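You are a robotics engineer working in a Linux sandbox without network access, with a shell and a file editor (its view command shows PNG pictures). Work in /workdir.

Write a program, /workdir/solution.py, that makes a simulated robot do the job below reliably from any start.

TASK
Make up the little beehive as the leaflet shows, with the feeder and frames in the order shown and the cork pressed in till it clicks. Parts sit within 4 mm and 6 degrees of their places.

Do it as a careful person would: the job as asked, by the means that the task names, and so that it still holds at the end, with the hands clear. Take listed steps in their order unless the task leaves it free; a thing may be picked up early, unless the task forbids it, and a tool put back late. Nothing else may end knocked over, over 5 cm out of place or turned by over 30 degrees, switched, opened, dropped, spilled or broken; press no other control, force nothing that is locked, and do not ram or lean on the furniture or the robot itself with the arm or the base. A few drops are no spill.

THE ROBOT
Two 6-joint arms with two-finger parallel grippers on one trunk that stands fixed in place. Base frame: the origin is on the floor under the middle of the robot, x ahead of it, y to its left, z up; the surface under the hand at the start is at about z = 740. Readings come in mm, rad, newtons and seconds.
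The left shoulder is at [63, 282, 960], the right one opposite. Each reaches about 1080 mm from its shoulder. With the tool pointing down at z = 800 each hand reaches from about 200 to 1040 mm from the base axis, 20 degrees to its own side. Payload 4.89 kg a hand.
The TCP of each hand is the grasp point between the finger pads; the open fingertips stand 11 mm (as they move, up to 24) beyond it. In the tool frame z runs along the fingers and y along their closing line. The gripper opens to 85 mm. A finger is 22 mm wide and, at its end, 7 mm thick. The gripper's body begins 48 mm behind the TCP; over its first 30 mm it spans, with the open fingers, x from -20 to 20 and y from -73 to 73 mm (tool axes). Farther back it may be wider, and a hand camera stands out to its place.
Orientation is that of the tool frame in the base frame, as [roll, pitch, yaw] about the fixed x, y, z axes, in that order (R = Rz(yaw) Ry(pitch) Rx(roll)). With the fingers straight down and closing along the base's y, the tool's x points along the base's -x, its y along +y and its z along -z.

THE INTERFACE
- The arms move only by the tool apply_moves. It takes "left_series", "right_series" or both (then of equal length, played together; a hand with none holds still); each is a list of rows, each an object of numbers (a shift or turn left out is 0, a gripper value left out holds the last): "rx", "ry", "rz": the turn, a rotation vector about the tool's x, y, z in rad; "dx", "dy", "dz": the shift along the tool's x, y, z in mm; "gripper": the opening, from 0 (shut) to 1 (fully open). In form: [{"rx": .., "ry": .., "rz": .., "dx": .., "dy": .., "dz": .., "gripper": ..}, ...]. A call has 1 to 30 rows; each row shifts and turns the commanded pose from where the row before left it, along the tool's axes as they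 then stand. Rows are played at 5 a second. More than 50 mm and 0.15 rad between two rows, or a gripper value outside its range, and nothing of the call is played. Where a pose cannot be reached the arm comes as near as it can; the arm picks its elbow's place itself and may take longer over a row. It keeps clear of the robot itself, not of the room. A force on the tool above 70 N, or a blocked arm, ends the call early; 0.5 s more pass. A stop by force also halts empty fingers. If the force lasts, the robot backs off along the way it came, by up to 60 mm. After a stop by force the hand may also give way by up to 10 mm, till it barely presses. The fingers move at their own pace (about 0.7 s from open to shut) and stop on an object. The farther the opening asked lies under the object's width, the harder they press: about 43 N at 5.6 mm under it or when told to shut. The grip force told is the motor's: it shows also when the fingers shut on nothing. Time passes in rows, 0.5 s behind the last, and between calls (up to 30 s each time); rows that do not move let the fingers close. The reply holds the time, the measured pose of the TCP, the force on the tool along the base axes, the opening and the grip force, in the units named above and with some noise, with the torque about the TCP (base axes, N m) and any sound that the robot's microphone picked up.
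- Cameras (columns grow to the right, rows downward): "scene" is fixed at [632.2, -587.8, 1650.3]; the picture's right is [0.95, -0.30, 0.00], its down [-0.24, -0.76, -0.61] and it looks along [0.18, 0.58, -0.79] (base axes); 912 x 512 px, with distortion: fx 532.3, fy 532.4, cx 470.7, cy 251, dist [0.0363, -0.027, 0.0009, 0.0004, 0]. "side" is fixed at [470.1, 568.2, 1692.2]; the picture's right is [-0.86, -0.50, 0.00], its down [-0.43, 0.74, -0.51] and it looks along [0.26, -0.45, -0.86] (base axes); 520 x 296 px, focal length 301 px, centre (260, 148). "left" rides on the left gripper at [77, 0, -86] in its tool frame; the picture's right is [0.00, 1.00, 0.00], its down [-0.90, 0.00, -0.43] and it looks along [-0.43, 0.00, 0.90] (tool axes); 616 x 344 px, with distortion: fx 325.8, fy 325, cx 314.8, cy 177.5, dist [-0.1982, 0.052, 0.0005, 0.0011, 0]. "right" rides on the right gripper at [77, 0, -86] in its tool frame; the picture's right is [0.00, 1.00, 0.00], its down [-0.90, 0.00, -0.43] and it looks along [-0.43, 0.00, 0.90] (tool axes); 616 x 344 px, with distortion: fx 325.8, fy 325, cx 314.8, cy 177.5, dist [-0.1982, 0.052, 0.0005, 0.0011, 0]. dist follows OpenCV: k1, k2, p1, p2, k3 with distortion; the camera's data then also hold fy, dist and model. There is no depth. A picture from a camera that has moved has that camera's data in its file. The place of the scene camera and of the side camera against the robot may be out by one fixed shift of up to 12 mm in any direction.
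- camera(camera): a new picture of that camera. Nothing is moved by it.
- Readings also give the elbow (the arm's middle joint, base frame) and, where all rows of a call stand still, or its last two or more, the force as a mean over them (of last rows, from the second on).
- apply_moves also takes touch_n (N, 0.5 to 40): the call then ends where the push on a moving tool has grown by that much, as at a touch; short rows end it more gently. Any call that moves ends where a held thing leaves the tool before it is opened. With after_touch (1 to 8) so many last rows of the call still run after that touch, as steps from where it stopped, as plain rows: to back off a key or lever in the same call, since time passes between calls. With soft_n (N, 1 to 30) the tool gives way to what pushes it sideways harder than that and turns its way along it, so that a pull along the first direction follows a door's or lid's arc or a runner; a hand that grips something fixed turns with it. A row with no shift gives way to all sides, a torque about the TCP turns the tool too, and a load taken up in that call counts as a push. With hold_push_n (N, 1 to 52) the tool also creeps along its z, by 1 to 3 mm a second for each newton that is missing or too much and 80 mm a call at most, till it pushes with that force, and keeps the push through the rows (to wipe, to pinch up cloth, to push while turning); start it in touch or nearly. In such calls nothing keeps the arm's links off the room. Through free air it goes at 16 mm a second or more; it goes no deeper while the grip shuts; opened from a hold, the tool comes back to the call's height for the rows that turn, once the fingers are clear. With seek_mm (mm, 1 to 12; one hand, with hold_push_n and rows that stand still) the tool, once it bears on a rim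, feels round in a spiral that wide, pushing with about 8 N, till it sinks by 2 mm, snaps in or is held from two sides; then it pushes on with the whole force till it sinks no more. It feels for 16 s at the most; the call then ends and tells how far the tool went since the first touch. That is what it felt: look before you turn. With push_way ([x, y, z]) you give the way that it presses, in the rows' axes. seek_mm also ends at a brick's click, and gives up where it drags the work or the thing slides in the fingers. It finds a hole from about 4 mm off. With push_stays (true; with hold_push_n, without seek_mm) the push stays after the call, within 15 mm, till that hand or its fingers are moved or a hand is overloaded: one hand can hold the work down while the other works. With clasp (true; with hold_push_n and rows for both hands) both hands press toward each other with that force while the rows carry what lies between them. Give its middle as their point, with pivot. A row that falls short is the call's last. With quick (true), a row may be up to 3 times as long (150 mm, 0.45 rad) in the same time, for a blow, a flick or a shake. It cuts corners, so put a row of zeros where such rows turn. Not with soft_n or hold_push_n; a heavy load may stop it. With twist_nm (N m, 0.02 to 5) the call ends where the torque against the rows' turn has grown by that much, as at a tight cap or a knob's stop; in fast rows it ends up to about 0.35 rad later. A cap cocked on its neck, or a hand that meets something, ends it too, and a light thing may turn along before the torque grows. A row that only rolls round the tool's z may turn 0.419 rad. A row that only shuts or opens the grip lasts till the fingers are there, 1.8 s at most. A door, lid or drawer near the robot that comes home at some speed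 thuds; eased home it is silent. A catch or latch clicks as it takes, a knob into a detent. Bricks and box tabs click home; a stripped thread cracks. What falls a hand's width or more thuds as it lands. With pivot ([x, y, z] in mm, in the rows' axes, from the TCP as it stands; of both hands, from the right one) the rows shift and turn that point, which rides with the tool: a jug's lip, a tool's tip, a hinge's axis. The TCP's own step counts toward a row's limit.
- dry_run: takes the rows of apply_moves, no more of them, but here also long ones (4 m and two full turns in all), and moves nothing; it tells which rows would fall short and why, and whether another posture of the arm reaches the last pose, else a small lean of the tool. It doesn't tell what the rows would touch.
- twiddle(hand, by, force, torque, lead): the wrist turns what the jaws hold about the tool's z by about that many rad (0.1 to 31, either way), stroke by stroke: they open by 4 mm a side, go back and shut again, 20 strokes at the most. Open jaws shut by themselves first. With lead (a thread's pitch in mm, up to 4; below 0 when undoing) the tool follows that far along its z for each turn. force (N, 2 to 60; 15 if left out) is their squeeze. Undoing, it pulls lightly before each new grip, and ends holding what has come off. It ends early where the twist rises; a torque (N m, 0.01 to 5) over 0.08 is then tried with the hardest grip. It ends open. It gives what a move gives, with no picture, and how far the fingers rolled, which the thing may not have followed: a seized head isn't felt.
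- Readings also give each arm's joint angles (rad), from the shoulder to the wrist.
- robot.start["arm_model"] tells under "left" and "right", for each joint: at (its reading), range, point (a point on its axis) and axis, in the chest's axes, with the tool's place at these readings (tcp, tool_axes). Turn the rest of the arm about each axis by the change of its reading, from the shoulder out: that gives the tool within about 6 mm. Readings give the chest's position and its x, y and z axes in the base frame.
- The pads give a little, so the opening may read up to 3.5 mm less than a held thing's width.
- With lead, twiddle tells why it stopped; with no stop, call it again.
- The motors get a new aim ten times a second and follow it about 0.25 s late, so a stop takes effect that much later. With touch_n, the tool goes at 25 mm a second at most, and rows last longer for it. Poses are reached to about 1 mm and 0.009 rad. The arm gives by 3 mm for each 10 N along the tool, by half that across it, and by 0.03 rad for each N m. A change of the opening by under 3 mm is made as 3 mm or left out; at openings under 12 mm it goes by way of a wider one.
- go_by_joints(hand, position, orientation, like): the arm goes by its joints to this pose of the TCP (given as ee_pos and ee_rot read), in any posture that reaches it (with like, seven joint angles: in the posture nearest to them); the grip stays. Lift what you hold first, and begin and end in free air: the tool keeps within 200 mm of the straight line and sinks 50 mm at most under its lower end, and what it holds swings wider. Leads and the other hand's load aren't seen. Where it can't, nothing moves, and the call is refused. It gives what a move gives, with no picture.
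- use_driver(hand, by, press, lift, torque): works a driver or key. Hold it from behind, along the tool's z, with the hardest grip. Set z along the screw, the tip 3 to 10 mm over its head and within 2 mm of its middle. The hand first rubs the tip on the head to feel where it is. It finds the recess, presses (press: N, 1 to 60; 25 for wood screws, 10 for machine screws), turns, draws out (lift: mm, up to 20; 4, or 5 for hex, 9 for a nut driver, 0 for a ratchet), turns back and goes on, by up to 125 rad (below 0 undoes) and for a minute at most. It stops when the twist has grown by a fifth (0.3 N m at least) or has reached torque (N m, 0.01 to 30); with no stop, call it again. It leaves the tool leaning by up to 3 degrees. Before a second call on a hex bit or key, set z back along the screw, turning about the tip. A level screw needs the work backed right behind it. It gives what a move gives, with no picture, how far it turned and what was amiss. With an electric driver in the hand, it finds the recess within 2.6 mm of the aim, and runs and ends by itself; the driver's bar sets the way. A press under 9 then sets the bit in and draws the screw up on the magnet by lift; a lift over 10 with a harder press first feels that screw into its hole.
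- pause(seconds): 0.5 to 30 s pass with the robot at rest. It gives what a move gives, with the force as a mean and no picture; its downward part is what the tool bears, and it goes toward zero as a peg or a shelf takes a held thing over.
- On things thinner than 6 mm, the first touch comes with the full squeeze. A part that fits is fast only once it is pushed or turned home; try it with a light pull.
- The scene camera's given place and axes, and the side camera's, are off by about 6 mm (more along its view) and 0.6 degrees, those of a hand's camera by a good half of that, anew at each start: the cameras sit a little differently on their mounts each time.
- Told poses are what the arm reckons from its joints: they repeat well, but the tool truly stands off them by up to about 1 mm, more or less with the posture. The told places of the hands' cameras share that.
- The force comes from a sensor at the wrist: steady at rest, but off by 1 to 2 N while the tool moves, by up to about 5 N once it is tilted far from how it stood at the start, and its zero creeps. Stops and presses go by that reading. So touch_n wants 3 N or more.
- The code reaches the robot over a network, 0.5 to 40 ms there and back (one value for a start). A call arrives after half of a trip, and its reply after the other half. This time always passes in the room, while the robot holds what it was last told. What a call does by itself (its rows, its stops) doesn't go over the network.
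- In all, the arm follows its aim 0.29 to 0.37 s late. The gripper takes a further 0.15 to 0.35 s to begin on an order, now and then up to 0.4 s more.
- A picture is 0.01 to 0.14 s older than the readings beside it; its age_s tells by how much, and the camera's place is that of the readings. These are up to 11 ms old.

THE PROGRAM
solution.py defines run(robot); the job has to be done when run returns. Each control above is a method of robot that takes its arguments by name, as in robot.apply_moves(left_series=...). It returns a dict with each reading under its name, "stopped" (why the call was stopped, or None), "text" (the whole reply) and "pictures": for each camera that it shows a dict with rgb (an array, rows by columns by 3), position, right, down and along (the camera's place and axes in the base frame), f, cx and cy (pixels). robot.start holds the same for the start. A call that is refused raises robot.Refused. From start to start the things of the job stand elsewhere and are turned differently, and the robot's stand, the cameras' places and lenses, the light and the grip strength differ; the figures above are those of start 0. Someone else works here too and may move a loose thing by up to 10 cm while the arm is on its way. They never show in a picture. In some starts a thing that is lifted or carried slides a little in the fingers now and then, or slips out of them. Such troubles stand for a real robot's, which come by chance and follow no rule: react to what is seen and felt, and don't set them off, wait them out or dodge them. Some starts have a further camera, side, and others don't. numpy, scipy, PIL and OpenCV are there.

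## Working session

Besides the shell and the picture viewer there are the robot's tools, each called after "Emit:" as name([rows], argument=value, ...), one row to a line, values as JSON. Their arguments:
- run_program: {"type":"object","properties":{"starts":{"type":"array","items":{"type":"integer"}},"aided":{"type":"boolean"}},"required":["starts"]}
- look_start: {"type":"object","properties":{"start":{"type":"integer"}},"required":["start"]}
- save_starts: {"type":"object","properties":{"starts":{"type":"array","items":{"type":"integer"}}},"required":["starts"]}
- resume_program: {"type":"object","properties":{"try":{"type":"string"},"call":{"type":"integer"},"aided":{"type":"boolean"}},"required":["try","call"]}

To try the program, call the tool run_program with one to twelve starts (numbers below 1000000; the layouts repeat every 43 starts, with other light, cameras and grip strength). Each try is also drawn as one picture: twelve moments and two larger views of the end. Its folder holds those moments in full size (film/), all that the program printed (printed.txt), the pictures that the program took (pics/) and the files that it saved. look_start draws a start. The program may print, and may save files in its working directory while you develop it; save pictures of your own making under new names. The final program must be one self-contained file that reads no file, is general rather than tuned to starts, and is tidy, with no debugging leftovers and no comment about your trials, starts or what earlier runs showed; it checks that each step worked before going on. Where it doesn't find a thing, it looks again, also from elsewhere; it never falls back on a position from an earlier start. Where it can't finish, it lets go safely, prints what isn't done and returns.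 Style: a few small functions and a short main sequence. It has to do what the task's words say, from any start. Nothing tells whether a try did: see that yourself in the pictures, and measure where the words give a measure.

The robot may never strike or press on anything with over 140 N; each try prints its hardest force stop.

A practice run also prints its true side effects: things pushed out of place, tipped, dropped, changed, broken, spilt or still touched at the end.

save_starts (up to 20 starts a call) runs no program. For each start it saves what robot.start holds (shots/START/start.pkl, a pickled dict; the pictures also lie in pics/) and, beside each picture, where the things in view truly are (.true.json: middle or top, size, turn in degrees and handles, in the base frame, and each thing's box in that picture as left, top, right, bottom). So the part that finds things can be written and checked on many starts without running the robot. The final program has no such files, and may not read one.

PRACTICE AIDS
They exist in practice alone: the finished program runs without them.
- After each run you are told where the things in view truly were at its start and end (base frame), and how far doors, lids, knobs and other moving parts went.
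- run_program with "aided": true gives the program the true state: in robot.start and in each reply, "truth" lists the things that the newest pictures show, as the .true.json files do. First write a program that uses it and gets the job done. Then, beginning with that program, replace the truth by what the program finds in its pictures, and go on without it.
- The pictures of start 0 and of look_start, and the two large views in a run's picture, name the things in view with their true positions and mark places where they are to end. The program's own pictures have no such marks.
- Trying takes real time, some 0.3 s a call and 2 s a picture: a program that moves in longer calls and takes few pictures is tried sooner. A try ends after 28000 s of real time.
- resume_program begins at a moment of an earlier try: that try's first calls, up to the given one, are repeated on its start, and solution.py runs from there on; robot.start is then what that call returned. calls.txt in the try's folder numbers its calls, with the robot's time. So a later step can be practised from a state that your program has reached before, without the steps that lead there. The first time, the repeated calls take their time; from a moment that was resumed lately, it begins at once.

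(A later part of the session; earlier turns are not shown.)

```bash
cd /workdir && cat src/f_fit.py src/g_plan.py
```

```text
# ---------------------------------------------------------------- fitting models to pictures

def leeway(shift, height, tilt, turn):
    """How far a pose may be off, as the spread of a twist."""
    return np.r_[shift, shift, height, np.radians([tilt, tilt, turn])]


LEVEL = leeway(12, 0.02, 0.01, 6)
SNUG = leeway(2, 0.02, 0.01, 1)
LOOSE = leeway(10, 6, 5, 6)
MOUNT = leeway(3, 4, 0.5, 0.5)
FIRM = np.r_[0.15, 0.6, 0.05, np.radians([0.05, 0.05, 0.6])]
SLID = np.r_[0.3, 0.6, 4, np.radians([1.5, 4, 1.5])]


def edges_of(things, views, scene, reach):
    found = (Edges(view, thing, [other for other in scene if other is not thing], reach)
             for thing in things for view in views)
    return [edges for edges in found if edges.count]


def adjust(things, views, scene, reaches, lenses=()):
    """Moves the things, and the given cameras on their mounts, till the models' edges lie on the pictures'."""
    unknowns = [*things, *lenses]
    spread = np.concatenate([u.leeway for u in unknowns])
    moved = np.concatenate([np.zeros(6) for _ in things] + [untwist(lens.mount) for lens in lenses])
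    for reach in reaches:
        rates, offsets, clear = [np.zeros((0, len(spread)))], [[]], [[]]
        for edges in edges_of(things, views, scene, reach):
            rates.append(np.hstack([edges.by_thing * (u is edges.thing) + edges.by_mount * (u is edges.view.lens)
                                    for u in unknowns]))
            for column, values in zip((offsets, clear), edges.peaks()):
                column.append(values)
        rates, offsets, clear = map(np.concatenate, (rates, offsets, clear))
        step = np.zeros(len(spread))
        for _ in range(5):
            weighted = rates.T * clear / (1 + (3 * (offsets - rates @ step) / reach) ** 2)
            step = np.linalg.solve(weighted @ rates + np.diag(4 / spread ** 2), weighted @ offsets - 4 * moved / spread ** 2)
        moved += step
        for unknown, x in zip(unknowns, step.reshape(-1, 6)):
            unknown.nudge(x)


def lock_on(thing, views, scene, reach=14):
    """Moves the thing, within its leeway, to where most of its edges meet edges of the pictures."""
    found = edges_of([thing], views, scene, reach)
    if not found:
        return
    every = sum(edges.count for edges in found) // 700 + 1
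    rates = np.vstack([edges.by_thing for edges in found])[::every]
    clear = clearness(np.vstack([edges.contrast for edges in found])[::every])
    clear = np.pad(np.maximum(clear - clear.mean(1, keepdims=True), 0), ((0, 0), (1, 1)))
    best, chance = np.zeros((1, 6)), np.random.default_rng(0)
    for share in (1, 0.5, 0.3, 0.15, 0.08):
        trials = np.vstack([best, best[chance.integers(len(best), size=1200)]
                            + share * thing.leeway * chance.normal(size=(1200, 6))])
        cells = (2 * (rates @ trials.T + reach) + 1.5).clip(0, clear.shape[1] - 1).astype(int)
        scores = np.take_along_axis(clear, cells, 1).mean(0) - 0.002 * np.sum((trials / thing.leeway) ** 2, 1)
        best = trials[np.argsort(-scores)[:int(8 + 40 * share)]]
    thing.nudge(best[0])


def agreement(thing, views, scene):
    """From 0 to 1: how well the pictures bear out the thing's edges and colours where it is believed to be."""
    hits, likes = [np.zeros(8)], [np.zeros(2)]
    for edges in edges_of([thing], views, scene, 3):
        offsets, clear = edges.peaks()
        hits.append(clear * np.exp(-(offsets / 1.3) ** 2))
        shades, colours = edges.view.skin(thing, [other for other in scene if other is not thing])
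        likes += [likeness(shades[colours == c], c, edges.view.lens.doubt) for c in set(colours)]
    shaded = 1 if thing.hold is not None else 0.3 * (thing.name == "hive")
    return np.sqrt(np.concatenate(hits).mean() * max(np.concatenate(likes).mean(), shaded))


class Maps:
    """The pictures laid onto level planes: how edges run there and which colours show."""
    CELL = 4.0

    def __init__(self, views, low, high):
        self.views, self.layers = views, {}
        self.grid = np.mgrid[low[0]:high[0]:self.CELL, low[1]:high[1]:self.CELL].transpose(1, 2, 0)

    def layer(self, height, colour):
        if (height, colour) not in self.layers:
            total, weight = 0, 0.3
            for view in self.views:
                pixels = view.project(np.dstack([self.grid, np.full(self.grid.shape[:2], height)]))
                shades = cv2.GaussianBlur(sample(view.image, pixels), (3, 3), 0.6) - view.lens.cast
                seen = cv2.erode(np.floor(sample(view.free, pixels)), np.ones((5, 5)))
                dx, dy = np.gradient(shades, axis=(0, 1))
                run = np.stack([dx * dx - dy * dy, 2 * dx * dy]).sum(3) / (np.sum(dx * dx + dy * dy, 2) + 0.02)
                total = total + seen * np.stack([*run, likeness(shades, colour, view.lens.doubt)])
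                weight = weight + seen
            self.layers[height, colour] = [cv2.GaussianBlur(m, (3, 3), 0.7) for m in total / weight]
        return self.layers[height, colour]

    def search(self, shape, stance, turns, count):
        """The likeliest poses of a shape that stands so, but anywhere and turned by any of these."""
        eye = apply(inv(stance), 1e4 * UP)
        edges, (skin, colours) = shape.seen_edges(eye), shape.seen_skin(eye, stance[2, :3])
        colour = max(set(colours), key=list(colours).count)
        points, runs = apply(stance, edges[:, 0]), edges[:, 1] @ stance[:3, :3].T
        levels = np.where(abs(runs[:, 2]) < 0.1, points[:, 2].round(), np.nan)
        heights = sorted(set(levels[levels > 0]), key=lambda h: -np.sum(levels == h))[:3]
        pick = np.flatnonzero(np.isin(levels, heights))
        pick = pick[::len(pick) // 70 + 1]
        skin = apply(stance, skin[colours == colour][::len(skin) // 30 + 1])
        pad, size = int(2 * shape.radius / self.CELL), self.grid.shape[:2]
        layers = {h: np.pad(self.layer(h, colour), ((0, 0), (pad, pad), (pad, pad))) for h in heights}

        def shifted_layer(point):
            i, j = (point[:2] / self.CELL).round().astype(int) + pad
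            return layers[min(heights, key=lambda h: abs(h - point[2]))][:, i:i + size[0], j:j + size[1]]

        peaks = []
        for turn in turns:
            R = pose(rz=turn)
            across = 2 * np.radians(turn + 90) + 2 * np.arctan2(runs[pick, 1], runs[pick, 0])
            lined = sum(cv2.addWeighted(m[0], np.cos(a), m[1], np.sin(a), 0)
                        for m, a in zip(map(shifted_layer, apply(R, points[pick])), across)) / len(pick)
            score = lined * sum(shifted_layer(p)[2] for p in apply(R, skin)) / len(skin)
            cells = np.argwhere((score == cv2.dilate(score, np.ones((7, 7)))) & (score > 0.3 * score.max()))
            peaks += [(score[i, j], *self.grid[i, j], turn) for i, j in cells]
        best = []
        for peak in sorted(peaks, reverse=True):
            if len(best) < count and all(np.abs(np.subtract(peak, b)[1:]).max() > 14 for b in best):
                best.append(peak)
        return [pose((x, y, 0), rz=turn) @ stance for _, x, y, turn in best]


def resting(shape, rx=0, ry=0, height=TABLE):
    """The stance of a shape that is turned so and lies on a level at this height."""
    T = pose(rx=rx, ry=ry) @ pose(-shape.middle)
    return shifted(T, (height - lowest(shape, T)) * UP)


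def lowest(shape, T):
    return apply(T, shape.corners)[:, 2].min()


def gap(shape, T, things):
    """About how far a shape at this pose keeps from the things."""
    least = 30.0
    for thing in things:
        if norm(apply(T, shape.middle) - thing.middle) < shape.radius + thing.shape.radius + least:
            relative = inv(thing.pose) @ T
            least = thing.shape.nearest(apply(relative, shape.points), least)
            least = shape.nearest(apply(inv(relative), thing.shape.points), least)
    return least


def best_fit(thing, guesses, views, others, spread, reach=14):
    """Fits the thing from each guess, with this leeway. Gives the best agreement and its pose."""
    best, trial = (0, None), copy(thing)
    trial.leeway = spread
    for trial.pose in guesses:
        lock_on(trial, views, others, reach)
        adjust([trial], views, others, (min(reach // 3, 8), 3))
        score = agreement(trial, views, others)
        if score > best[0] and min(gap(trial.shape, trial.pose, others), lowest(trial.shape, trial.pose) - TABLE) > -4:
            best = score, trial.pose
    return best


def likelier(plain, other, margin=0.06):
    """Of two fits the plain one, unless the other is clearly better."""
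    return other if other[0] > plain[0] + margin else plain


def resting_fit(thing, guesses, views, others, reach=14):
    """The best fit at a guess's height and tilt, unless a part clearly lies otherwise."""
    level = best_fit(thing, guesses, views, others, LEVEL, reach)
    if thing.shape not in GRASPS or level[0] > 0.8 or not all(view.lens.learnt for view in views):
        return level
    return likelier(level, best_fit(thing, guesses + [level[1]] * (level[1] is not None), views, others, LOOSE, reach))


# ---------------------------------------------------------------- grasps

class Grasp:
    """A pinch on a part. hold is the tool's pose in the part's frame; a rough one only serves to move it aside."""

    def __init__(self, hold, width, play, cost, rough):
        self.hold, self.width, self.cost, self.rough = hold, width, cost, rough
        self.openings = width + 2 * play, width + play + 2, width + 4

    def at(self, hold):
        """The same pinch after the part has shifted in the fingers."""
        moved = copy(self)
        moved.hold, moved.openings = hold, list(self.openings)
        return moved


def pinches(point, axes, width, play, shifts, leans, rolls=(0,), cost=0, rough=False):
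    """Pinches whose fingertips reach down to the point. axes is the tool's turn; shifts along its x have costs."""
    for flip, (shift, dearer), lean, roll in product((0, 180), shifts.items(), leans, rolls):
        back = 11 * abs(np.sin(np.radians(lean))) + (width / 2 + 8) * abs(np.sin(np.radians(roll)))
        hold = (shifted(axes, point) @ pose(rz=flip) @ pose((shift, 0, -back), rx=roll) @ pose(ry=lean)
                @ pose((0, 0, -fingertip(width))))
        yield Grasp(hold, width + round(abs(roll) / 6), play, cost + dearer + (lean / 20) ** 2 + abs(roll) / 3,
                    rough or roll != 0)


def both_ways(*angles):
    return [0, *angles, *(-a for a in angles)]


def round_pinches(height, width, leans, **more):
    return [g for turn in range(0, 180, 15)
            for g in pinches((0, 0, height), pose(rz=turn) @ DOWN, width, 9, {0: 0}, leans, **more)]


def frame_pinches():
    """By the top bar from above or aslant, and by a lug or through the feeder's window where the frame lies flat."""
    across, bar = pose(rz=90) @ DOWN, np.array([0, 0, -5])
    found = [*pinches((0, 0, -11), across, 20, 7, {14: 0, 0: 1, -14: 2, 34: 3, -34: 4}, both_ways(10, 20, 30, 40))]
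    for roll in both_ways(16, 24, 32, 40, 48)[1:]:
        slant = across @ pose(rx=roll)
        found += pinches(bar + 9 * slant[:3, 2], slant, 22, 7, {0: 0, 30: 1, -30: 1}, both_ways(15, 30),
                         cost=4 + abs(roll) / 6, rough=True)
    for side in (1, -1):
        flat = pose(ry=-90 * side) @ pose(rz=90)
        found += pinches(bar + (-7.5 * side, 0, 0), flat, 10, 9, {73: 0, -73: 0}, both_ways(12, 24, 36),
                         both_ways(10, 20), rough=True)
        found += pinches(bar + (4 * side, 0, 0), flat, 10, 4, {0: 2, 30: 3, -30: 3}, [0], rough=True)
    return found


GRASPS = {
    BAR: [*pinches((0, 0, 2.5), DOWN, 14, 8, {40: 0, 62: 1, 0: 3, -40: 3, -62: 4, 84: 4, -84: 5},
                   both_ways(8, 16, 24, 36, 48), both_ways(12, 20, 26))],
    BODY: [g for y in (75, -75) for g in pinches((0, y, 83), DOWN, 14, 10, {0: 0}, both_ways(10, 20, 30))],
    CROWN: round_pinches(8, 44, both_ways(12, 24)),
    CORK: round_pinches(14.5, 32, both_ways(12, 24)) + round_pinches(4, 32, both_ways(24, 32, 40, 48), rough=True),
    ROOF: [*pinches((0, 0, 67), DOWN, 18, 9, {0: 0}, both_ways(10, 20, 30))],
    **dict.fromkeys(FRAMES, frame_pinches())}


# ---------------------------------------------------------------- room and routes

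BACK = pose((0, 0, -34))


def room(hand, T, opening, things):
    """How far the gripper and the arm keep from the table and the things; negative also out of reach."""
    posture, shape = Posture(hand, T), gripper(round(opening))
    if not posture.fine:
        return -1
    links = [thing.shape.nearest(apply(inv(thing.pose), posture.links), 90) for thing in things]
    least = min(min([posture.links[:, 2].min() - TABLE, *links]) - 55, lowest(shape, T) - TABLE)
    return min(least, gap(shape, T, things)) if least > 0 else least


def headway(shape, T, things):
    """How high a shape must rise straight up from this pose to come clear; None if it is pinned."""
    for rise in range(8, 170, 8):
        space = gap(shape, shifted(T, rise * UP), things)
        if space < -2.5:
            return None
        if space > 14 and rise > 20:
            break
    return rise


@lru_cache(maxsize=None)
def openings(shape, grasp):
    """Those openings of a grasp at which the fingers stand clear of the part itself."""
    itself = [Thing("", shape, np.eye(4))]
    return [w for w in grasp.openings if gap(gripper(w), grasp.hold, itself) > 0.8]


class Site:
    """A pose where a part is to be taken or left, among the other things."""

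    def __init__(self, shape, T, others):
        self.shape, self.pose, self.others, self.costs = shape, T, others, {}

    @cached_property
    def rise(self):
        return headway(self.shape, self.pose, self.others)

    def opening(self, hand, grasp):
        """The opening with which the hand best comes here or leaves, and the room that it then has."""
        T = self.pose @ grasp.hold
        widths = openings(self.shape, grasp) if isinstance(grasp.openings, tuple) else grasp.openings
        options = [(w, min(room(hand, U, w, self.others) for U in (T, T @ BACK))) for w in widths]
        return max(options, key=lambda option: min(option[1], 2) + 0.01 * option[0], default=(0, -1))

    def cost(self, hand, grasp):
        """How awkward the grasp is here; infinite if there is no reach or no room for it."""
        if (hand, grasp) not in self.costs:
            T, cost = self.pose @ grasp.hold, np.inf
            if Posture(hand, T).fine and self.rise and room(hand, T, grasp.width, self.others) > 0:
                top, space = shifted(T, self.rise * UP), self.opening(hand, grasp)[1]
                if space > 0 and min(room(hand, U, grasp.width, self.others) for U in (top, (T + top) / 2)) > 1:
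                    cost = 4 / (space + 1) + 12 / Posture(hand, top).spare + max(0, abs(Posture(hand, T).roll) - 140) / 15
            self.costs[hand, grasp] = cost
        return self.costs[hand, grasp]


def outline(shape, T):
    return cv2.convexHull(apply(T, shape.corners)[:, :2].astype(np.float32))[:, 0]


def spare_sites(shape, stance, area, things):
    """Free places within the area of the table, the roomy ones near the robot first."""
    low = area.min(0) - 200
    free = np.zeros((np.ptp(area, axis=0)[::-1].astype(int) + 400) // 4, np.uint8)
    for corners, value in [(area, 1), *((outline(thing.shape, thing.pose), 0) for thing in things)]:
        cv2.fillConvexPoly(free, ((corners - low) / 4).round().astype(np.int32), value)
    space = 4 * cv2.distanceTransform(free, cv2.DIST_L2, 3).T
    spots = np.mgrid[50:len(space) - 50:6, 50:len(space.T) - 50:6].reshape(2, -1).T
    places = []
    for turn in range(0, 360, 15):
        cells = spots[:, None] + (apply(pose(rz=turn) @ stance, shape.points[::4])[:, :2] / 4).round().astype(int)
        for (x, y), least in zip(low + 4 * spots, space[cells[..., 0], cells[..., 1]].min(1)):
            if least > 14:
                places.append((x + abs(y) / 2 - 4 * min(least, 50), pose((x, y, 0), rz=turn) @ stance))
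    return [Site(shape, T, things) for _, T in sorted(places, key=lambda place: place[0])]


def climb(hand, T, height, inward):
    """Poses from T up by the height, drawn toward the shoulder by so much and as far as the reach demands."""
    poses, way, drawn = [T], unit((arm_base(hand) - T[:3, 3]) * (1, 1, 0)), 0
    for rise in np.linspace(0, height, 5)[1:] if height > 1 else ():
        while drawn < 250 and Posture(hand, shifted(T, rise * UP + drawn * way)).spare < 10:
            drawn += 8
        poses.append(shifted(T, rise * UP + drawn * way))
    return poses[::1 if drawn else 4] + [shifted(poses[-1], inward * way)] * (inward > 0)


def skyline(things):
    """A function that tells how high the table and the things on it reach, near each of some points."""
    def cells(points):
        return tuple((points[:, :2] / 4 + (0, 300)).clip(0, 599).astype(int).T)

    tops, points = np.full((600, 600), TABLE), np.vstack([apply(thing.pose, thing.shape.points) for thing in things])
    np.maximum.at(tops, cells(points), points[:, 2])
    tops = cv2.dilate(tops, cv2.getStructuringElement(cv2.MORPH_ELLIPSE, (13, 13)))
    return lambda points: tops[cells(points)]


def route(hand, A, B, opening, things, load=None, above=0):
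    """The stops on a clear way from A to above B, and those from there down to B.

    An empty hand passes over all parts. A load goes only as high as it must, so that it cannot fall far.
    """
    hanging = np.vstack([gripper(round(opening)).points, *([apply(inv(load.hold), load.shape.points)] if load else [])])
    ceiling = TABLE if load else max(apply(t.pose, t.shape.corners)[:, 2].max() for t in things if t.shape is not LEAFLET)
    tops = skyline([thing for thing in things if thing.shape is not LEAFLET])

    def need(T):
        points = apply(T, hanging)
        return T[2, 3] + 25 + np.max(np.maximum(tops(points), ceiling) - points[:, 2])

    def space(T):
        return min(room(hand, T, opening, things), gap(load.shape, T @ inv(load.hold), things) if load else 30)

    least = min(4, space(A) - 0.8, space(B) - 0.8)
    for extra, inward in sorted(product((0, 40, 100, 180), (0, 50, 120, 220)), key=sum):
        ends = [climb(hand, T, 0, inward)[-1] for T in (A, B)]
        line = [ends[0], *through(hand, ends, 20, load)]
        needs, rows = np.array([need(T) for T in line]) + extra, np.arange(len(line))
        first = np.maximum.accumulate(needs.clip(A[2, 3]))
        last = np.maximum.accumulate(needs.clip(B[2, 3] + above)[::-1])[::-1]
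        k = np.argmin(first * rows + last * rows[::-1]) if load else None
        heights = (first[k], last[k]) if load else (max(needs), max(*needs, B[2, 3] + above))
        stair = [shifted(line[k], (h - line[k][2, 3]) * UP) for h in heights] if load else []
        up, down = (climb(hand, T, h - T[2, 3], inward) for T, h in zip((A, B), heights))
        if all(Posture(hand, T).spare > 0 and space(T) > least for T in through(hand, up + stair + down[::-1], 24, load)):
            return up[1:] + stair + down[-1:], down[-2::-1]
    return None


# ---------------------------------------------------------------- choosing the next move

class Job:
    """One pick and place. targets() gives the sites that would do; a final job ends in the hive."""

    def __init__(self, part, hand, grasp, source, targets, final, cost):
        self.part, self.hand, self.grasp, self.source = part, hand, grasp, source
        self.targets, self.final, self.cost = targets, final, cost


def picks(part, source, rough):
    """The best few ways to take the part at the source, as (cost, hand, grasp)."""
    found = []
    for grasp in sorted(GRASPS[part.shape], key=lambda g: g.cost):
        if len(found) > 11 and grasp.cost > min(way[0] for way in found):
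            break
        for hand in SIDE if rough or not grasp.rough else ():
            cost = grasp.cost + source.cost(hand, grasp) + 3 * part.failed.count((hand, grasp))
            found += [(cost, hand, grasp)] * bool(cost < np.inf)
    return sorted(found, key=lambda way: way[0])


def direct_job(part, source, goals):
    best = None
    for grasp in sorted(GRASPS[part.shape], key=lambda g: g.cost):
        if best and grasp.cost > best.cost - 1:
            break
        for hand in SIDE if not grasp.rough else ():
            cost = grasp.cost + source.cost(hand, grasp) + 3 * part.failed.count((hand, grasp))
            if cost < (best.cost if best else np.inf):
                order = sorted(goals, key=lambda goal: goal.cost(hand, grasp))
                cost += order[0].cost(hand, grasp)
                if cost < (best.cost if best else np.inf):
                    best = Job(part, hand, grasp, source, order.copy, True, cost)
    return best


def aside_job(part, source, area, helps):
    """A job that takes the part to a spare place of which helps() approves; upright if that can be done."""
    ways = picks(part, source, True)[:8]
    lying = [resting(part.shape, ry=90)] * bool(source.pose[2, 2] < 0.5)
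    for stance in [resting(part.shape), *lying] if ways else ():
        sites, helpful = spare_sites(part.shape, stance, area, source.others)[:1200], lru_cache(None)(helps)
        for cost, hand, grasp in ways:
            def targets(hand=hand, grasp=grasp):
                return (site for site in sites if site.cost(hand, grasp) < 3 and helpful(site))
            if next(targets(), None):
                return Job(part, hand, grasp, source, targets, False, cost + 4)
    return None


def next_job(part, goal_poses, things, loose, area):
    """The part's way into the hive, or a move that opens that way: of itself, or of a part that hinders."""
    def site(thing, T, *without):
        return Site(thing.shape, T, [other for other in things if other is not thing and other not in without])

    def easy(spare):
        job = direct_job(part, spare, goals)
        return job and job.cost < 8

    source, goals = site(part, part.pose), [site(part, T) for T in goal_poses]
    job = direct_job(part, source, goals)
    if not job or job.cost > 9:
        job = min(filter(None, [job, aside_job(part, source, area, easy)]), key=lambda j: j.cost, default=None)
    if job and job.cost < 22:
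        return job
    for other in sorted(loose, key=lambda other: norm(other.middle - part.middle))[1:5]:
        freed = site(part, part.pose, other)
        for cost, hand, grasp in picks(part, freed, True)[:1]:
            def away(spare):
                return Site(part.shape, part.pose, freed.others + [Thing("", other.shape, spare.pose)]).cost(hand, grasp) < cost + 1
            clearing = cost < 16 and aside_job(other, site(other, other.pose), area, away)
            if clearing:
                return clearing
    return job
```

```bash
cd /workdir && cat src/h_hand.py src/i_bench.py
```

```text
# ---------------------------------------------------------------- the hands

class Stuck(Exception):
    """A step did not work out."""


def check(worked, trouble):
    if not worked:
        raise Stuck(trouble)


class Hand:
    """One arm with its gripper, its camera and the part that it holds."""

    def __init__(self, robot, name):
        self.robot, self.name, self.reply = robot, name, robot.start
        self.lens, self.load = Lens(), None
        self.rest = tool_pose((380, 540 * SIDE[name], 1120), 0)

    @property
    def pose(self):
        return pose(self.reply[f"{self.name}_ee_pos"], *np.degrees(self.reply[f"{self.name}_ee_rot"]))

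    @property
    def opening(self):
        return self.reply[f"{self.name}_opening"]

    def play(self, rows, **options):
        """Plays the rows. Tells whether they all ran."""
        for first in range(0, len(rows), 30):
            self.reply = self.robot.apply_moves(**{f"{self.name}_series": rows[first:first + 30]}, **options)
            if self.load:
                self.load.pose = self.pose @ inv(self.load.hold)
            if self.reply["stopped"]:
                return False
        return True

    def move(self, stops, step=32, **options):
        """Moves through the stops. Tells whether it got there untouched."""
        poses = [self.pose, *through(self.name, [self.pose, *stops], step, self.load)]
        rows = [dict(zip(("dx", "dy", "dz", "rx", "ry", "rz"), untwist(inv(A) @ B).tolist()))
                for A, B in zip(poses, poses[1:])]
        return self.play(rows + [{}, {}], **options)

    def creep(self, stops, touch=5):
        """Moves slowly through the stops, where nothing is to be touched."""
        check(self.move(stops, 10, touch_n=touch), "something was in the way")

    def settle(self, T):
        for _ in range(3):
            off = untwist(inv(self.pose) @ T)
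            if norm(off[:3]) > 0.4 or norm(off[3:]) > 0.004:
                self.creep([T])
        check(norm(self.pose[:3, 3] - T[:3, 3]) < 2, "the arm fell short")

    def open(self, width):
        self.play([{"gripper": width / 85}])

    def look(self):
        return View(self.robot.camera(camera=self.name)["pictures"][self.name], self.lens, self.pose, self.opening)

    def travel(self, T, things, above=0):
        """Goes over the things till it is above T. Gives the stops that lead down to T, or None if it has no way."""
        way = route(self.name, self.pose, T, self.opening, [t for t in things if t is not self.load], self.load, above)
        if way:
            check(self.move(way[0], 24 if self.load else 32), "the arm was stopped on its way")
        return way and [way[0][-1], *way[1]]

    def go(self, T, things):
        down = self.travel(T, things)
        if down and norm(self.pose[:3, 3] - T[:3, 3]) > 3:
            self.creep(down[1:])
        return bool(down)

    def park(self, things):
        if norm(self.pose[:3, 3] - self.rest[:3, 3]) > 10 and not (things and self.go(self.rest, things)):
            self.move(climb(self.name, self.pose, self.rest[2, 3] - self.pose[2, 3], 0)[1:], 10, touch_n=20)
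            self.move([self.rest])

    def view(self, target, distance, turn, things):
        """A picture of the target from about this angle round it, if there is a way to take one."""
        ahead = heading(target - arm_base(self.name))
        for slant, share in product((36, 46, 24), (1, 0.5, 0)):
            T = view_pose(target, distance, ahead + share * turn, slant)
            if room(self.name, T, self.opening, things) > 20 and self.go(T, things):
                return [self.look()]
        return []


# ---------------------------------------------------------------- knowing the table

FOUND = 0.3
FIELD = (340, -700), (1300, 700)
SURVEY = [((560, 380), 0, 6), ((940, 360), 0, 24), ((880, 40), -15, 28), ((600, 40), -20, 8)]


class Hive(Thing):
    """The floor with all that has been built on it."""

    def __init__(self):
        super().__init__("hive", FLOOR)
        self.seats = {FLOOR: np.eye(4)}

    def add(self, part):
        self.seats[part.shape] = seat = inv(self.pose) @ part.pose
        solids = {colour: list(group) for colour, group in self.shape.solids.items()}
        for colour, group in part.shape.solids.items():
            solids.setdefault(colour, []).extend(apply(seat, solid) for solid in group)
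        self.shape = Shape(**solids)
        self.shape.shade_below(self.shape.high[2] - 45)


def misfit(shape, A, B):
    """How far two poses of a shape lie apart, in mm or, if that is more, in degrees."""
    axes = (2,) if shape is CORK else (0, 1, 2)
    return max(norm(apply(A - B, shape.middle)), *(angle(A[:3, k], B[:3, k]) for k in axes))


def refind(thing, views, others, reach=14):
    """Corrects the thing's pose by the views, which are also searched round about. Tells how far it has moved."""
    before, maps = thing.pose, Maps(views, thing.middle - 130 - thing.shape.radius, thing.middle + 130 + thing.shape.radius)
    turns = [0] if thing.shape is CORK else range(-40, 41, 4)
    guesses = [before, *maps.search(thing.shape, shifted(before, -thing.middle * (1, 1, 0)), turns, 4)]
    score, T = likelier(best_fit(thing, [before], views, others, SNUG, reach), best_fit(thing, guesses, views, others, LEVEL, reach))
    check(score > FOUND, f"the {thing.name} was not where it had been")
    thing.pose = T
    return misfit(thing.shape, before, T)


def spot(thing, maps, found):
    """The agreement and the pose of the thing's likeliest place on the table, among those already found."""
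    shape, views = thing.shape, maps.views
    holders = [other.pose for other in found if other.shape is HOLDER and shape in FRAMES]
    slots = [T @ pose((44 * k, 0, 109)) for T in holders for k in range(-2, 3)]
    held = best_fit(thing, [T for T in slots if gap(shape, T, found) > -4], views, found, LEVEL)
    if held[0] > 0.45:
        return held
    turns = {"cork": [0], "hive": range(0, 360, 4), "leaflet": range(-150, -30, 3)}.get(thing.name, range(0, 180, 4))
    guesses = maps.search(shape, resting(shape), turns, 4)
    if shape in FRAMES:
        guesses += [G @ pose(shape.middle) @ pose(rx=turn) @ pose(-shape.middle)
                    for G in maps.search(shape, resting(shape, ry=90), range(0, 360, 5), 3) for turn in (0, 180)]
    if shape is LEAFLET:
        guesses = [G @ pose((k, 0, 0)) for G in guesses for k in range(-168, 169, 24)]
    guesses += [thing.pose] * (thing.pose is not None)
    return max(held, resting_fit(thing, guesses, views, found), key=lambda fit: fit[0])


class Bench:
    """The two hands, and the things on the table as far as they are known."""

    def __init__(self, robot):
        self.hands, self.hive, self.area, self.surveys = {name: Hand(robot, name) for name in SIDE}, Hive(), None, 0
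        self.known = False
        self.loose = [Thing(step.name, step.shape) for step in STEPS]
        self.fixtures = [self.hive, Thing("holder", HOLDER), Thing("leaflet", LEAFLET)]

    @property
    def things(self):
        return [thing for thing in self.fixtures + self.loose if thing.pose is not None]

    def others(self, *things):
        return [thing for thing in self.things if thing not in things]

    def partner(self, hand):
        return next(other for other in self.hands.values() if other is not hand)

    def take(self, name):
        """The named hand, with the other one out of its way."""
        self.partner(self.hands[name]).park(self.things)
        return self.hands[name]

    def overview(self):
        """Pictures of the whole table, each time from somewhat other places."""
        views, aside = [], (0, 12, -12)[self.surveys % 3]
        for name, side in SIDE.items():
            self.hands[name].park(self.things)
            hand = self.take(name)
            for (x, y), bearing, slant in SURVEY:
                hand.move([view_pose((x - abs(aside), (y + 3 * aside) * side, TABLE), 520, (bearing + aside) * side, slant)])
                views.append(hand.look())
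        self.surveys += 1
        return views

    def unmoved(self, views):
        """The things that the views plainly show where they were."""
        found = []
        for thing in self.things:
            score, T = best_fit(thing, [thing.pose], views, self.others(thing), SNUG)
            if score > (0.72 if thing.shape is BAR else 0.55):
                thing.pose = T
                found.append(thing)
        return found

    def identify(self, names, views, found):
        maps = Maps(views, *FIELD)
        for thing in [t for name in names for t in self.fixtures + self.loose if t.name == name and t not in found]:
            score, T = spot(thing, maps, found)
            thing.pose = T if score > FOUND else None
            if score > FOUND:
                found.append(thing)

    def calibrate(self, views, things):
        """Learns each camera's error on its mount from the things' edges, and its colour cast from the floor's wood."""
        lenses = [hand.lens for hand in self.hands.values()]
        adjust(things, views, things, (8, 6, 4, 3, 2), lenses)
        for lens in lenses:
            seen = [view.skin(self.hive, [t for t in things if t is not self.hive]) for view in views if view.lens is lens]
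            wood = np.vstack([shades[colours == "pine"] for shades, colours in seen])
            if len(wood):
                lens.cast, lens.doubt = lens.cast + np.float32(np.median(tint(wood), 0) - (0.18, 0, -0.32)), 0.02

    def survey(self):
        """Finds all things anew. The first time, it also learns the cameras and the extent of the table."""
        views = self.overview()
        found = self.unmoved(views)
        self.identify(("body", "roof", "hive", "holder", "crown board"), views, found)
        check(self.hive in found, "the hive was not found")
        if self.area is None:
            self.calibrate(views, found)
        self.identify(("leaflet", "honey frame", "brood frame", "feeder", "entrance bar", "cork"), views, found)
        if self.area is None:
            for name, turn in product(reversed(SIDE), (-70, 70)):
                views += self.take(name).view(self.hive.middle, 300, turn, found)
            self.calibrate(views, [thing for thing in found if thing.shape is not LEAFLET])
            self.area = cv2.convexHull(np.vstack([outline(t.shape, t.pose) for t in found if t.shape is not LEAFLET]))[:, 0]
        missing = [thing.name for thing in self.fixtures + self.loose if thing.pose is None]
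        check(not missing, f"not found: {', '.join(missing)}")
        self.known = True
```

```bash
cd /workdir && cat src/j_job.py src/z_debug.py src/z_drop.py
```

```text
# ---------------------------------------------------------------- picking and placing

NUDGES = [(0, 0), (1.1, 0), (-1.1, 0), (2.2, 0), (-2.2, 0), (0, 1.5), (0, -1.5)]


def study_load(hand, views):
    """Measures how the part lies in the fingers: much as it was taken, unless it has clearly slid."""
    part = hand.load
    slides = [shifted(part.pose, -depth * UP) for depth in (0, 10) if part.shape is not CORK]
    score, T = likelier(best_fit(part, [part.pose], views, [], FIRM, 12), best_fit(part, slides, views, [], SLID, 30), 0.12)
    if score > FOUND:
        part.pose, part.hold = T, inv(T) @ hand.pose


def pick(bench, hand, job):
    """Takes the job's part and lifts it clear. Tells whether it still lay as the job supposed."""
    part, grasp, others = job.part, job.grasp, job.source.others
    hand.open(job.source.opening(hand.name, grasp)[0])
    down = hand.travel(part.pose @ grasp.hold @ BACK, bench.things, 0.8 * part.shape.radius)
    check(down, f"there was no way to the {part.name}")
    far = hand.look()
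    if refind(part, [far], others) > 8:
        return False
    hand.creep([*down[1:-1], part.pose @ grasp.hold @ BACK])
    near = hand.look()
    if refind(part, [near], others, 24) > 6:
        return False
    if angle(part.pose[:3, 2], UP) % 90 > 1:
        part.pose = max((0, part.pose), resting_fit(part, [part.pose], [far, near], others), key=lambda fit: fit[0])[1]
    hand.settle(part.pose @ grasp.hold @ BACK)
    hand.creep([part.pose @ grasp.hold])
    hand.open(0)
    hand.load, part.hold = part, inv(part.pose) @ hand.pose
    check(abs(hand.opening - grasp.width) < 6, f"the grip on the {part.name} failed")
    hand.creep([shifted(hand.pose, job.source.rise * UP)], 14)
    study_load(hand, [hand.look()])
    return True


def carry(bench, hand, grasp, sites):
    """Takes the load to above the first site that suits the way it is held. Gives that site and the stops down."""
    grasp = grasp.at(hand.load.hold)
    for site in islice((site for site in sites if site.cost(hand.name, grasp) < np.inf), 12):
        down = hand.travel(shifted(site.pose, site.rise * UP) @ grasp.hold, bench.things)
        if down:
            return site, down
    raise Stuck(f"there was no way to set the {hand.load.name} down")


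def touch_down(hand, T, height):
    """Lowers the load from this height over its pose T till it bears on something."""
    with suppress(Stuck):
        hand.settle(shifted(T, height * UP) @ hand.load.hold)
        hand.move([shifted(T, -7 * UP) @ hand.load.hold], 2, touch_n=4)
    check(hand.opening > 5, f"the {hand.load.name} slipped out")


def let_go(hand, width):
    hand.load.hold = hand.load = None
    hand.open(width)
    hand.move([hand.pose @ BACK], 10, touch_n=8)


def set_aside(bench, hand, grasp, sites):
    site, down = carry(bench, hand, grasp, sites)
    study_load(hand, [hand.look()])
    hand.creep([*down[1:-1], shifted(site.pose, 8 * UP) @ hand.load.hold])
    part = hand.load
    touch_down(hand, site.pose, 8)
    width = site.opening(hand.name, grasp.at(part.hold))[0]
    let_go(hand, width or grasp.openings[-1])
    part.pose = site.pose


def watch(bench, hand, wide):
    """Measures the load and the hive under it; past a wide load, the other hand's camera helps. Tells how far the hive has moved."""
    views = [hand.look()] + [bench.partner(hand).look() for _ in range(wide)]
    study_load(hand, views)
    return refind(bench.hive, views, bench.others(bench.hive))


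def post(bench, hand):
    """Brings the other hand to where it sees the hive from its own side."""
    partner, busy = bench.partner(hand), np.vstack([Posture(hand.name, hand.pose).links, hand.pose[:3, 3]])
    for distance, bearing in product((500, 580), (70, 50, 90, 30)):
        T = view_pose(bench.hive.middle, distance, -bearing * SIDE[partner.name], 44)
        links = np.vstack([Posture(partner.name, T).links, T[:3, 3]])
        if room(partner.name, T, 85, bench.things) > 25 and norm(links[:, None] - busy, axis=2).min() > 200:
            return partner.move([T])


def seat(bench, hand, step, grasp):
    """Sets the load into its place in the hive and lets go."""
    part, hive = hand.load, bench.hive
    for _ in range(3):
        bench.partner(hand).park(bench.others(part))
        sites = [Site(part.shape, T, bench.others(part)) for T in step.goals(hive)]
        site, down = carry(bench, hand, grasp, sorted(sites, key=lambda s: s.cost(hand.name, grasp.at(part.hold))))
        place = inv(hive.pose) @ site.pose
        if step.wide:
            post(bench, hand)
        if watch(bench, hand, step.wide) < 12:
            break
    above = shifted(place, (step.entry + 7) * UP)
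    hand.creep([*down[1:-1], shifted(hive.pose @ place, site.rise * UP) @ part.hold, hive.pose @ above @ part.hold])
    for nudge in NUDGES:
        check(watch(bench, hand, step.wide) < 12, "the hive moved")
        along = nudge if part.shape not in FRAMES else nudge[::-1]
        touch_down(hand, hive.pose @ place @ pose((*along, 0)), step.entry + 4)
        watch(bench, hand, step.wide)
        if np.abs(apply(part.pose, part.shape.corners) - apply(hive.pose @ place, part.shape.corners))[:, 2].max() < 6.5:
            let_go(hand, site.opening(hand.name, grasp.at(part.hold))[0] or grasp.openings[-1])
            bench.partner(hand).park(bench.things)
            return
        hand.creep([shifted(hand.pose, (step.entry + 4) * UP), hive.pose @ above @ part.hold], 14)
    raise Stuck(f"the {part.name} did not go in")


def press_home(hand, cork):
    """Presses on the cork with the shut fingertips till it clicks."""
    top = apply(cork.pose, (0, 0, CORK.high[2]))
    T = shifted(hand.pose, top - apply(hand.pose, (0, 0, fingertip(0))))
    hand.creep([shifted(T, 25 * UP)])
    hand.open(0)
    hand.move([shifted(T, -4 * UP)], 3, touch_n=4)
    heard = None
    for push in (20, 36, 52):
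        hand.play([{}] * 10, hold_push_n=push, push_way=(-hand.pose[2, :3]).tolist())
        heard = hand.reply.get("heard")
        if heard:
            break
    hand.move([shifted(T, 60 * UP)], 10)
    return heard


def verify(bench, hand, step, part):
    """Looks from two sides. Tells whether the part sits in its place."""
    hive = bench.hive
    views = [view for turn in (-45, 45) for view in hand.view(part.middle, 220 + 1.2 * part.shape.radius, turn, bench.things)]
    refind(hive, views, bench.others(hive))
    goal, others = [step.nearest(hive, part)], bench.others(part)
    score, T = likelier(best_fit(part, goal, views, others, SNUG), resting_fit(part, goal, views, others))
    check(score > FOUND, f"the {part.name} was not seen in its place")
    part.pose = T
    return step.miss(hive, part) < 2.8


def recover(bench):
    """Puts down what a hand still holds and brings both hands clear."""
    for hand in bench.hands.values():
        part = hand.load
        if part and hand.opening > 5:
            with suppress(Stuck):
                bench.partner(hand).park(bench.others(part))
                hand.move([shifted(hand.pose, (Site(part.shape, part.pose, bench.others(part)).rise or 20) * UP)], 10, touch_n=14)
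                grasp = Grasp(part.hold, round(hand.opening), 7, 0, True)
                set_aside(bench, hand, grasp, spare_sites(part.shape, resting(part.shape), bench.area, bench.others(part)))
            if hand.load:
                hand.move([shifted(hand.pose, -400 * UP)], 10, touch_n=4)
        if hand.load:
            let_go(hand, min(85, hand.opening + 14))
    for hand in bench.hands.values():
        hand.park(bench.things)


def finish(bench, hand, step, part):
    """Counts a part that has been put in to the hive, if it sits well."""
    if part.shape is CORK:
        check(press_home(hand, part), "the cork did not click")
    if not verify(bench, hand, step, part):
        return False
    bench.loose.remove(part)
    bench.hive.add(part)
    return True


def advance(bench, step):
    """Does one pick and place toward the step. Tells whether the step is then done."""
    parts = [part for part in bench.loose if part.shape is step.shape]
    for part in parts:
        if step.miss(bench.hive, part) < 2.8:
            return finish(bench, bench.take(min(SIDE, key=lambda name: norm(part.middle - arm_base(name)))), step, part)
    jobs = [next_job(part, step.goals(bench.hive), bench.things, bench.loose, bench.area) for part in parts]
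    job = min(filter(None, jobs), key=lambda job: job.cost, default=None)
    check(job, f"there was no way to take the {step.name}")
    hand, part = bench.take(job.hand), job.part
    part.failed.append((job.hand, job.grasp))
    if not pick(bench, hand, job):
        part.failed.pop()
        return False
    if not job.final:
        set_aside(bench, hand, job.grasp, job.targets())
        return False
    seat(bench, hand, step, job.grasp)
    return finish(bench, hand, step, part)


def do_step(bench, step):
    """Works at the step till it is done, and looks the table over anew after each trouble."""
    trouble = "too many tries"
    for _ in range(10):
        try:
            if not bench.known:
                bench.survey()
            if advance(bench, step):
                return
        except Stuck as stuck:
            trouble, bench.known = stuck, False
            recover(bench)
    raise Stuck(trouble)


def run(robot):
    bench, left = Bench(robot), list(STEPS)
    try:
        while left:
            do_step(bench, left[0])
            del left[0]
    except (Stuck, robot.Refused) as trouble:
        print(f"Not done: {', '.join(step.name for step in left)} ({trouble}).")
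    recover(bench)


# ================================================================ DEBUG TAIL
import pickle, time, traceback
_L = open("log.txt", "w", buffering=1); _S = {"n": 0, "calls": 0, "truth": None, "t": 0, "views": [], "seen": {}, "t0": time.time()}
np.set_printoptions(suppress=True, linewidth=200)
def log(*a): print(f"[{_S['calls']} {_S['t']:.0f}s {time.time()-_S['t0']:.0f}r]", *a, file=_L)
def tw(T):
    x = untwist(T); return np.r_[x[:3], np.degrees(x[3:])].round(1)
_NAMES = {FLOOR: 'hive floor', BODY: 'hive body', CROWN: 'crown board', ROOF: 'hive roof', BAR: 'entrance bar', CORK: 'cork stopper', HONEY: 'honey frame', BROOD: 'brood frame', FEEDER: 'frame feeder', HOLDER: 'frame holder', LEAFLET: 'leaflet'}
_C = {FLOOR: (0, -16.75, 26), BODY: (0, 0, 57.5), CROWN: (0, 0, 11.5), ROOF: (0, 0, 42), BAR: (0, 0, 8), CORK: (0, 0, 13.3), HONEY: (0, 0, -48.5), BROOD: (0, 0, -48.5), FEEDER: (0, 0, -47.5), HOLDER: (0, 0, 53.5), LEAFLET: (0, 96, 132)}
def terr(th, T=None):
    T = th.pose if T is None else T
    if T is None: return "none"
    sh = th.shape if th.shape in _C else FLOOR; c = apply(T, _C[sh])
    ts = [t for t in _S["truth"] or [] if _NAMES[sh] in t["name"] and "centre" in t]
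    if not ts: return f"at{c.round()} y{heading(T[:3,0]):.0f} t{angle(T[:3,2],UP):.0f}"
    t = min(ts, key=lambda t: norm(c - t["centre"]))
    return f"err{(c - t['centre']).round(1)} y{(heading(T[:3,0]) - t['yaw'] + 90) % 180 - 90:.1f} t{angle(T[:3,2],UP):.1f}/{t['tilt']}"
class _Robot:
    def __init__(s, r): s.r = r; s.start = r.start; s.Refused = r.Refused
    def __getattr__(s, k):
        def f(**kw):
            r = getattr(s.r, k)(**kw); _S["calls"] += 1; _S["t"] = r.get("t", _S["t"])
            if k == "camera":
                _S["truth"] = (_S["truth"] or []) * (_S.get("lastk") == "camera" or _S.get("keep", False)) + (r.get("truth") or [])
            else:
                h = "left" if "left_series" in kw else "right"
                if r["stopped"] or r.get("heard"): log("  stop" if r["stopped"] else "  ", h, (r["stopped"] or "").replace("the force on the tool changed by as much as was asked; the commanded pose now lies on the row's line, as far along as the tool got", "touch").replace("stopped in ", "").replace(f"({h} hand)", "")[:150], "HEARD " + str(r["heard"]) if r.get("heard") else "", r[h + "_ee_pos"], r[h + "_ft_force"], r[h + "_opening"])
            _S["lastk"] = k
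            return r
        return f
_vinit = View.__init__
def _vi(s, picture, lens, tool, opening):
    _vinit(s, picture, lens, tool, opening); s.n = _S["n"]; _S["n"] += 1
    b = _S["bench"]
    _S["views"].append(dict(n=s.n, call=_S["calls"], pic={**picture, "rgb": cv2.imencode(".jpg", picture["rgb"], [1, 96])[1]}, hand=[h for h in SIDE if b.hands[h].lens is lens][0], tool=tool, opening=opening, truth=_S["truth"],
        lens=(lens.mount, lens.cast, lens.doubt), things=[(t.name, t.pose, t.hold) for t in b.things], built=list(_S.setdefault("built", []))))
View.__init__ = _vi
def _wrap(owner, name, after=None, before=None):
    f = getattr(owner, name) if owner else globals()[name]
    def g(*a, **k):
        if before: before(*a, **k)
        r = f(*a, **k)
        if after: after(r, *a, **k)
        return r
    setattr(owner, name, g) if owner else globals().__setitem__(name, g)
_wrap(Bench, "__init__", lambda r, b, robot: _S.__setitem__("bench", b))
_wrap(Hive, "add", lambda r, h, p: (_S["built"].append((p.name, h.seats[p.shape])), log("ADDED", p.name, tw(h.seats[p.shape]))))
for _n in ("best_fit", "resting_fit"): _wrap(None, _n, lambda r, th, *a, **k: _S.__setitem__("score", r[0]))
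_wrap(None, "spot", lambda r, th, *a: log(" spot", th.name, round(r[0], 2), terr(th, r[1]) if r[1] is not None else None))
_wrap(Bench, "survey", lambda r, b: (_S.__setitem__("keep", False), log("surveyed", [(t.name, terr(t)) for t in b.things[:2]], [tw(h.lens.mount) for h in b.hands.values()])), lambda b: (_S.update(keep=True, truth=[]), log("SURVEY")))
_wrap(None, "refind", lambda r, th, v, *a: log(" refind", th.name, [x.n for x in v], round(_S["score"], 2), "moved", round(r, 1), terr(th)))
_wrap(None, "study_load", lambda r, h, v: log(" load", [x.n for x in v], round(_S["score"], 2), "d", tw(inv(h.load.hold) @ _S["hold"]), terr(h.load), "w", h.opening), lambda h, v: _S.__setitem__("hold", h.load.hold))
_wrap(None, "pick", None, lambda b, h, j: log("PICK", j.part.name, h.name, "final" if j.final else "aside", "cost", round(j.cost, 1), "lean", round(angle((j.part.pose @ j.grasp.hold)[:3, 2], -UP)), "hold", tw(j.grasp.hold), "rise", j.source.rise))
_wrap(None, "touch_down", lambda r, h, T, z: log(" down", tw(inv(T) @ h.load.pose)))
_wrap(None, "verify", lambda r, b, h, s, p: log("VERIFY", p.name, r, round(_S["score"], 2), min((tw(inv(g) @ p.pose) for g in s.goals(b.hive)), key=lambda x: abs(x[5])), terr(p)))
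_wrap(None, "post", lambda r, b, h: log(" post", r, b.partner(h).pose[:3, 3].round()))
_wrap(None, "press_home", lambda r, *a: log(" press", r))
def _stuck(s, m): Exception.__init__(s, m); log("STUCK", m, "score", round(_S.get("score", 0), 2), "in", [f.name for f in traceback.extract_stack()[-8:-1] if f.name not in ("g", "check")][-4:]); _S.setdefault("stucks", []).append(str(m)); assert len(_S["stucks"]) < 6, "ABORT"
Stuck.__init__ = _stuck
_run = run
def run(robot):
    try: _run(_Robot(robot))
    except Exception: log(traceback.format_exc()); print(traceback.format_exc()[-(30 if "ABORT" in traceback.format_exc() else 500):])
    finally:
        pickle.dump(_S["views"], open("views.pkl", "wb")); log("END")
        print("built", len(_S.get("built", [])), "views", _S["n"], "stucks", _S.get("stucks", [])[:6])


def _run(robot):
    bench = Bench(robot)
    for step in STEPS[:2]: do_step(bench, step)
    odd = bench.hive.pose[1, 3] > 0
    shares = (0.8, 0.97, 0.6, 0.4, 0.2, 0.75, 0.6, 0.55) if odd else (0.5, 0.88, 0.7, 0.3, 0.1, 0.55, 0.9, 0.75)
    for step, share in zip(STEPS[2:], shares):
        try:
            bench.hive.seats.setdefault(CROWN, pose((0, 0, 154)))
            parts = [p for p in bench.loose if p.shape is step.shape]
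            job = min(filter(None, [direct_job(p, Site(p.shape, p.pose, bench.others(p)), [Site(p.shape, T, bench.others(p)) for T in step.goals(bench.hive)]) for p in parts]), key=lambda j: j.cost)
            hand, part = bench.take(job.hand), job.part
            if not pick(bench, hand, job): continue
            site = job.targets()[0]
            way = route(hand.name, hand.pose, shifted(site.pose, site.rise * UP) @ part.hold, hand.opening, bench.others(part), part)
            poses = [hand.pose, *through(hand.name, [hand.pose, *way[0]], 24, part)]
            d = np.array([norm(T[:2, 3] - poses[0][:2, 3]) for T in poses]); k = int(np.argmax(d >= share * d[-1]))
            rows = [dict(zip(("dx", "dy", "dz", "rx", "ry", "rz"), untwist(inv(A) @ B).tolist())) for A, B in zip(poses, poses[1:])][:k + 2]
            rows[max(0, k - 2)]["gripper"] = min(1, (hand.opening + 14) / 85)
            hand.play(rows + [{}] * 3); at = part.middle
            hand.load = part.hold = None; bench.loose.remove(part)
            _S.update(keep=True, truth=[]); n0 = _S["n"]
            hand.move([shifted(hand.pose, 60 * UP - 60 * hand.pose[:3, 0] * 0 - np.array([40, 0, 0]))])
            for name in (job.hand, bench.partner(hand).name):
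                for turn in (-60, 0, 60): bench.take(name).view(np.r_[at[:2], TABLE + 50], 420, turn, bench.things)
            ts = [t for t in _S["truth"] if _NAMES[part.shape] in t["name"]]
            log("DROP", part.name, share, at.round(), "views", n0, _S["n"], list({str(t["centre"]): (t["centre"], t["tilt"], t["foot_top_z"]) for t in ts}.values()))
            _S["keep"] = False
        except (Stuck, ValueError) as e:
            log("skip", step.name, e); _S["stucks"] = []; recover(bench)
    recover(bench)
```

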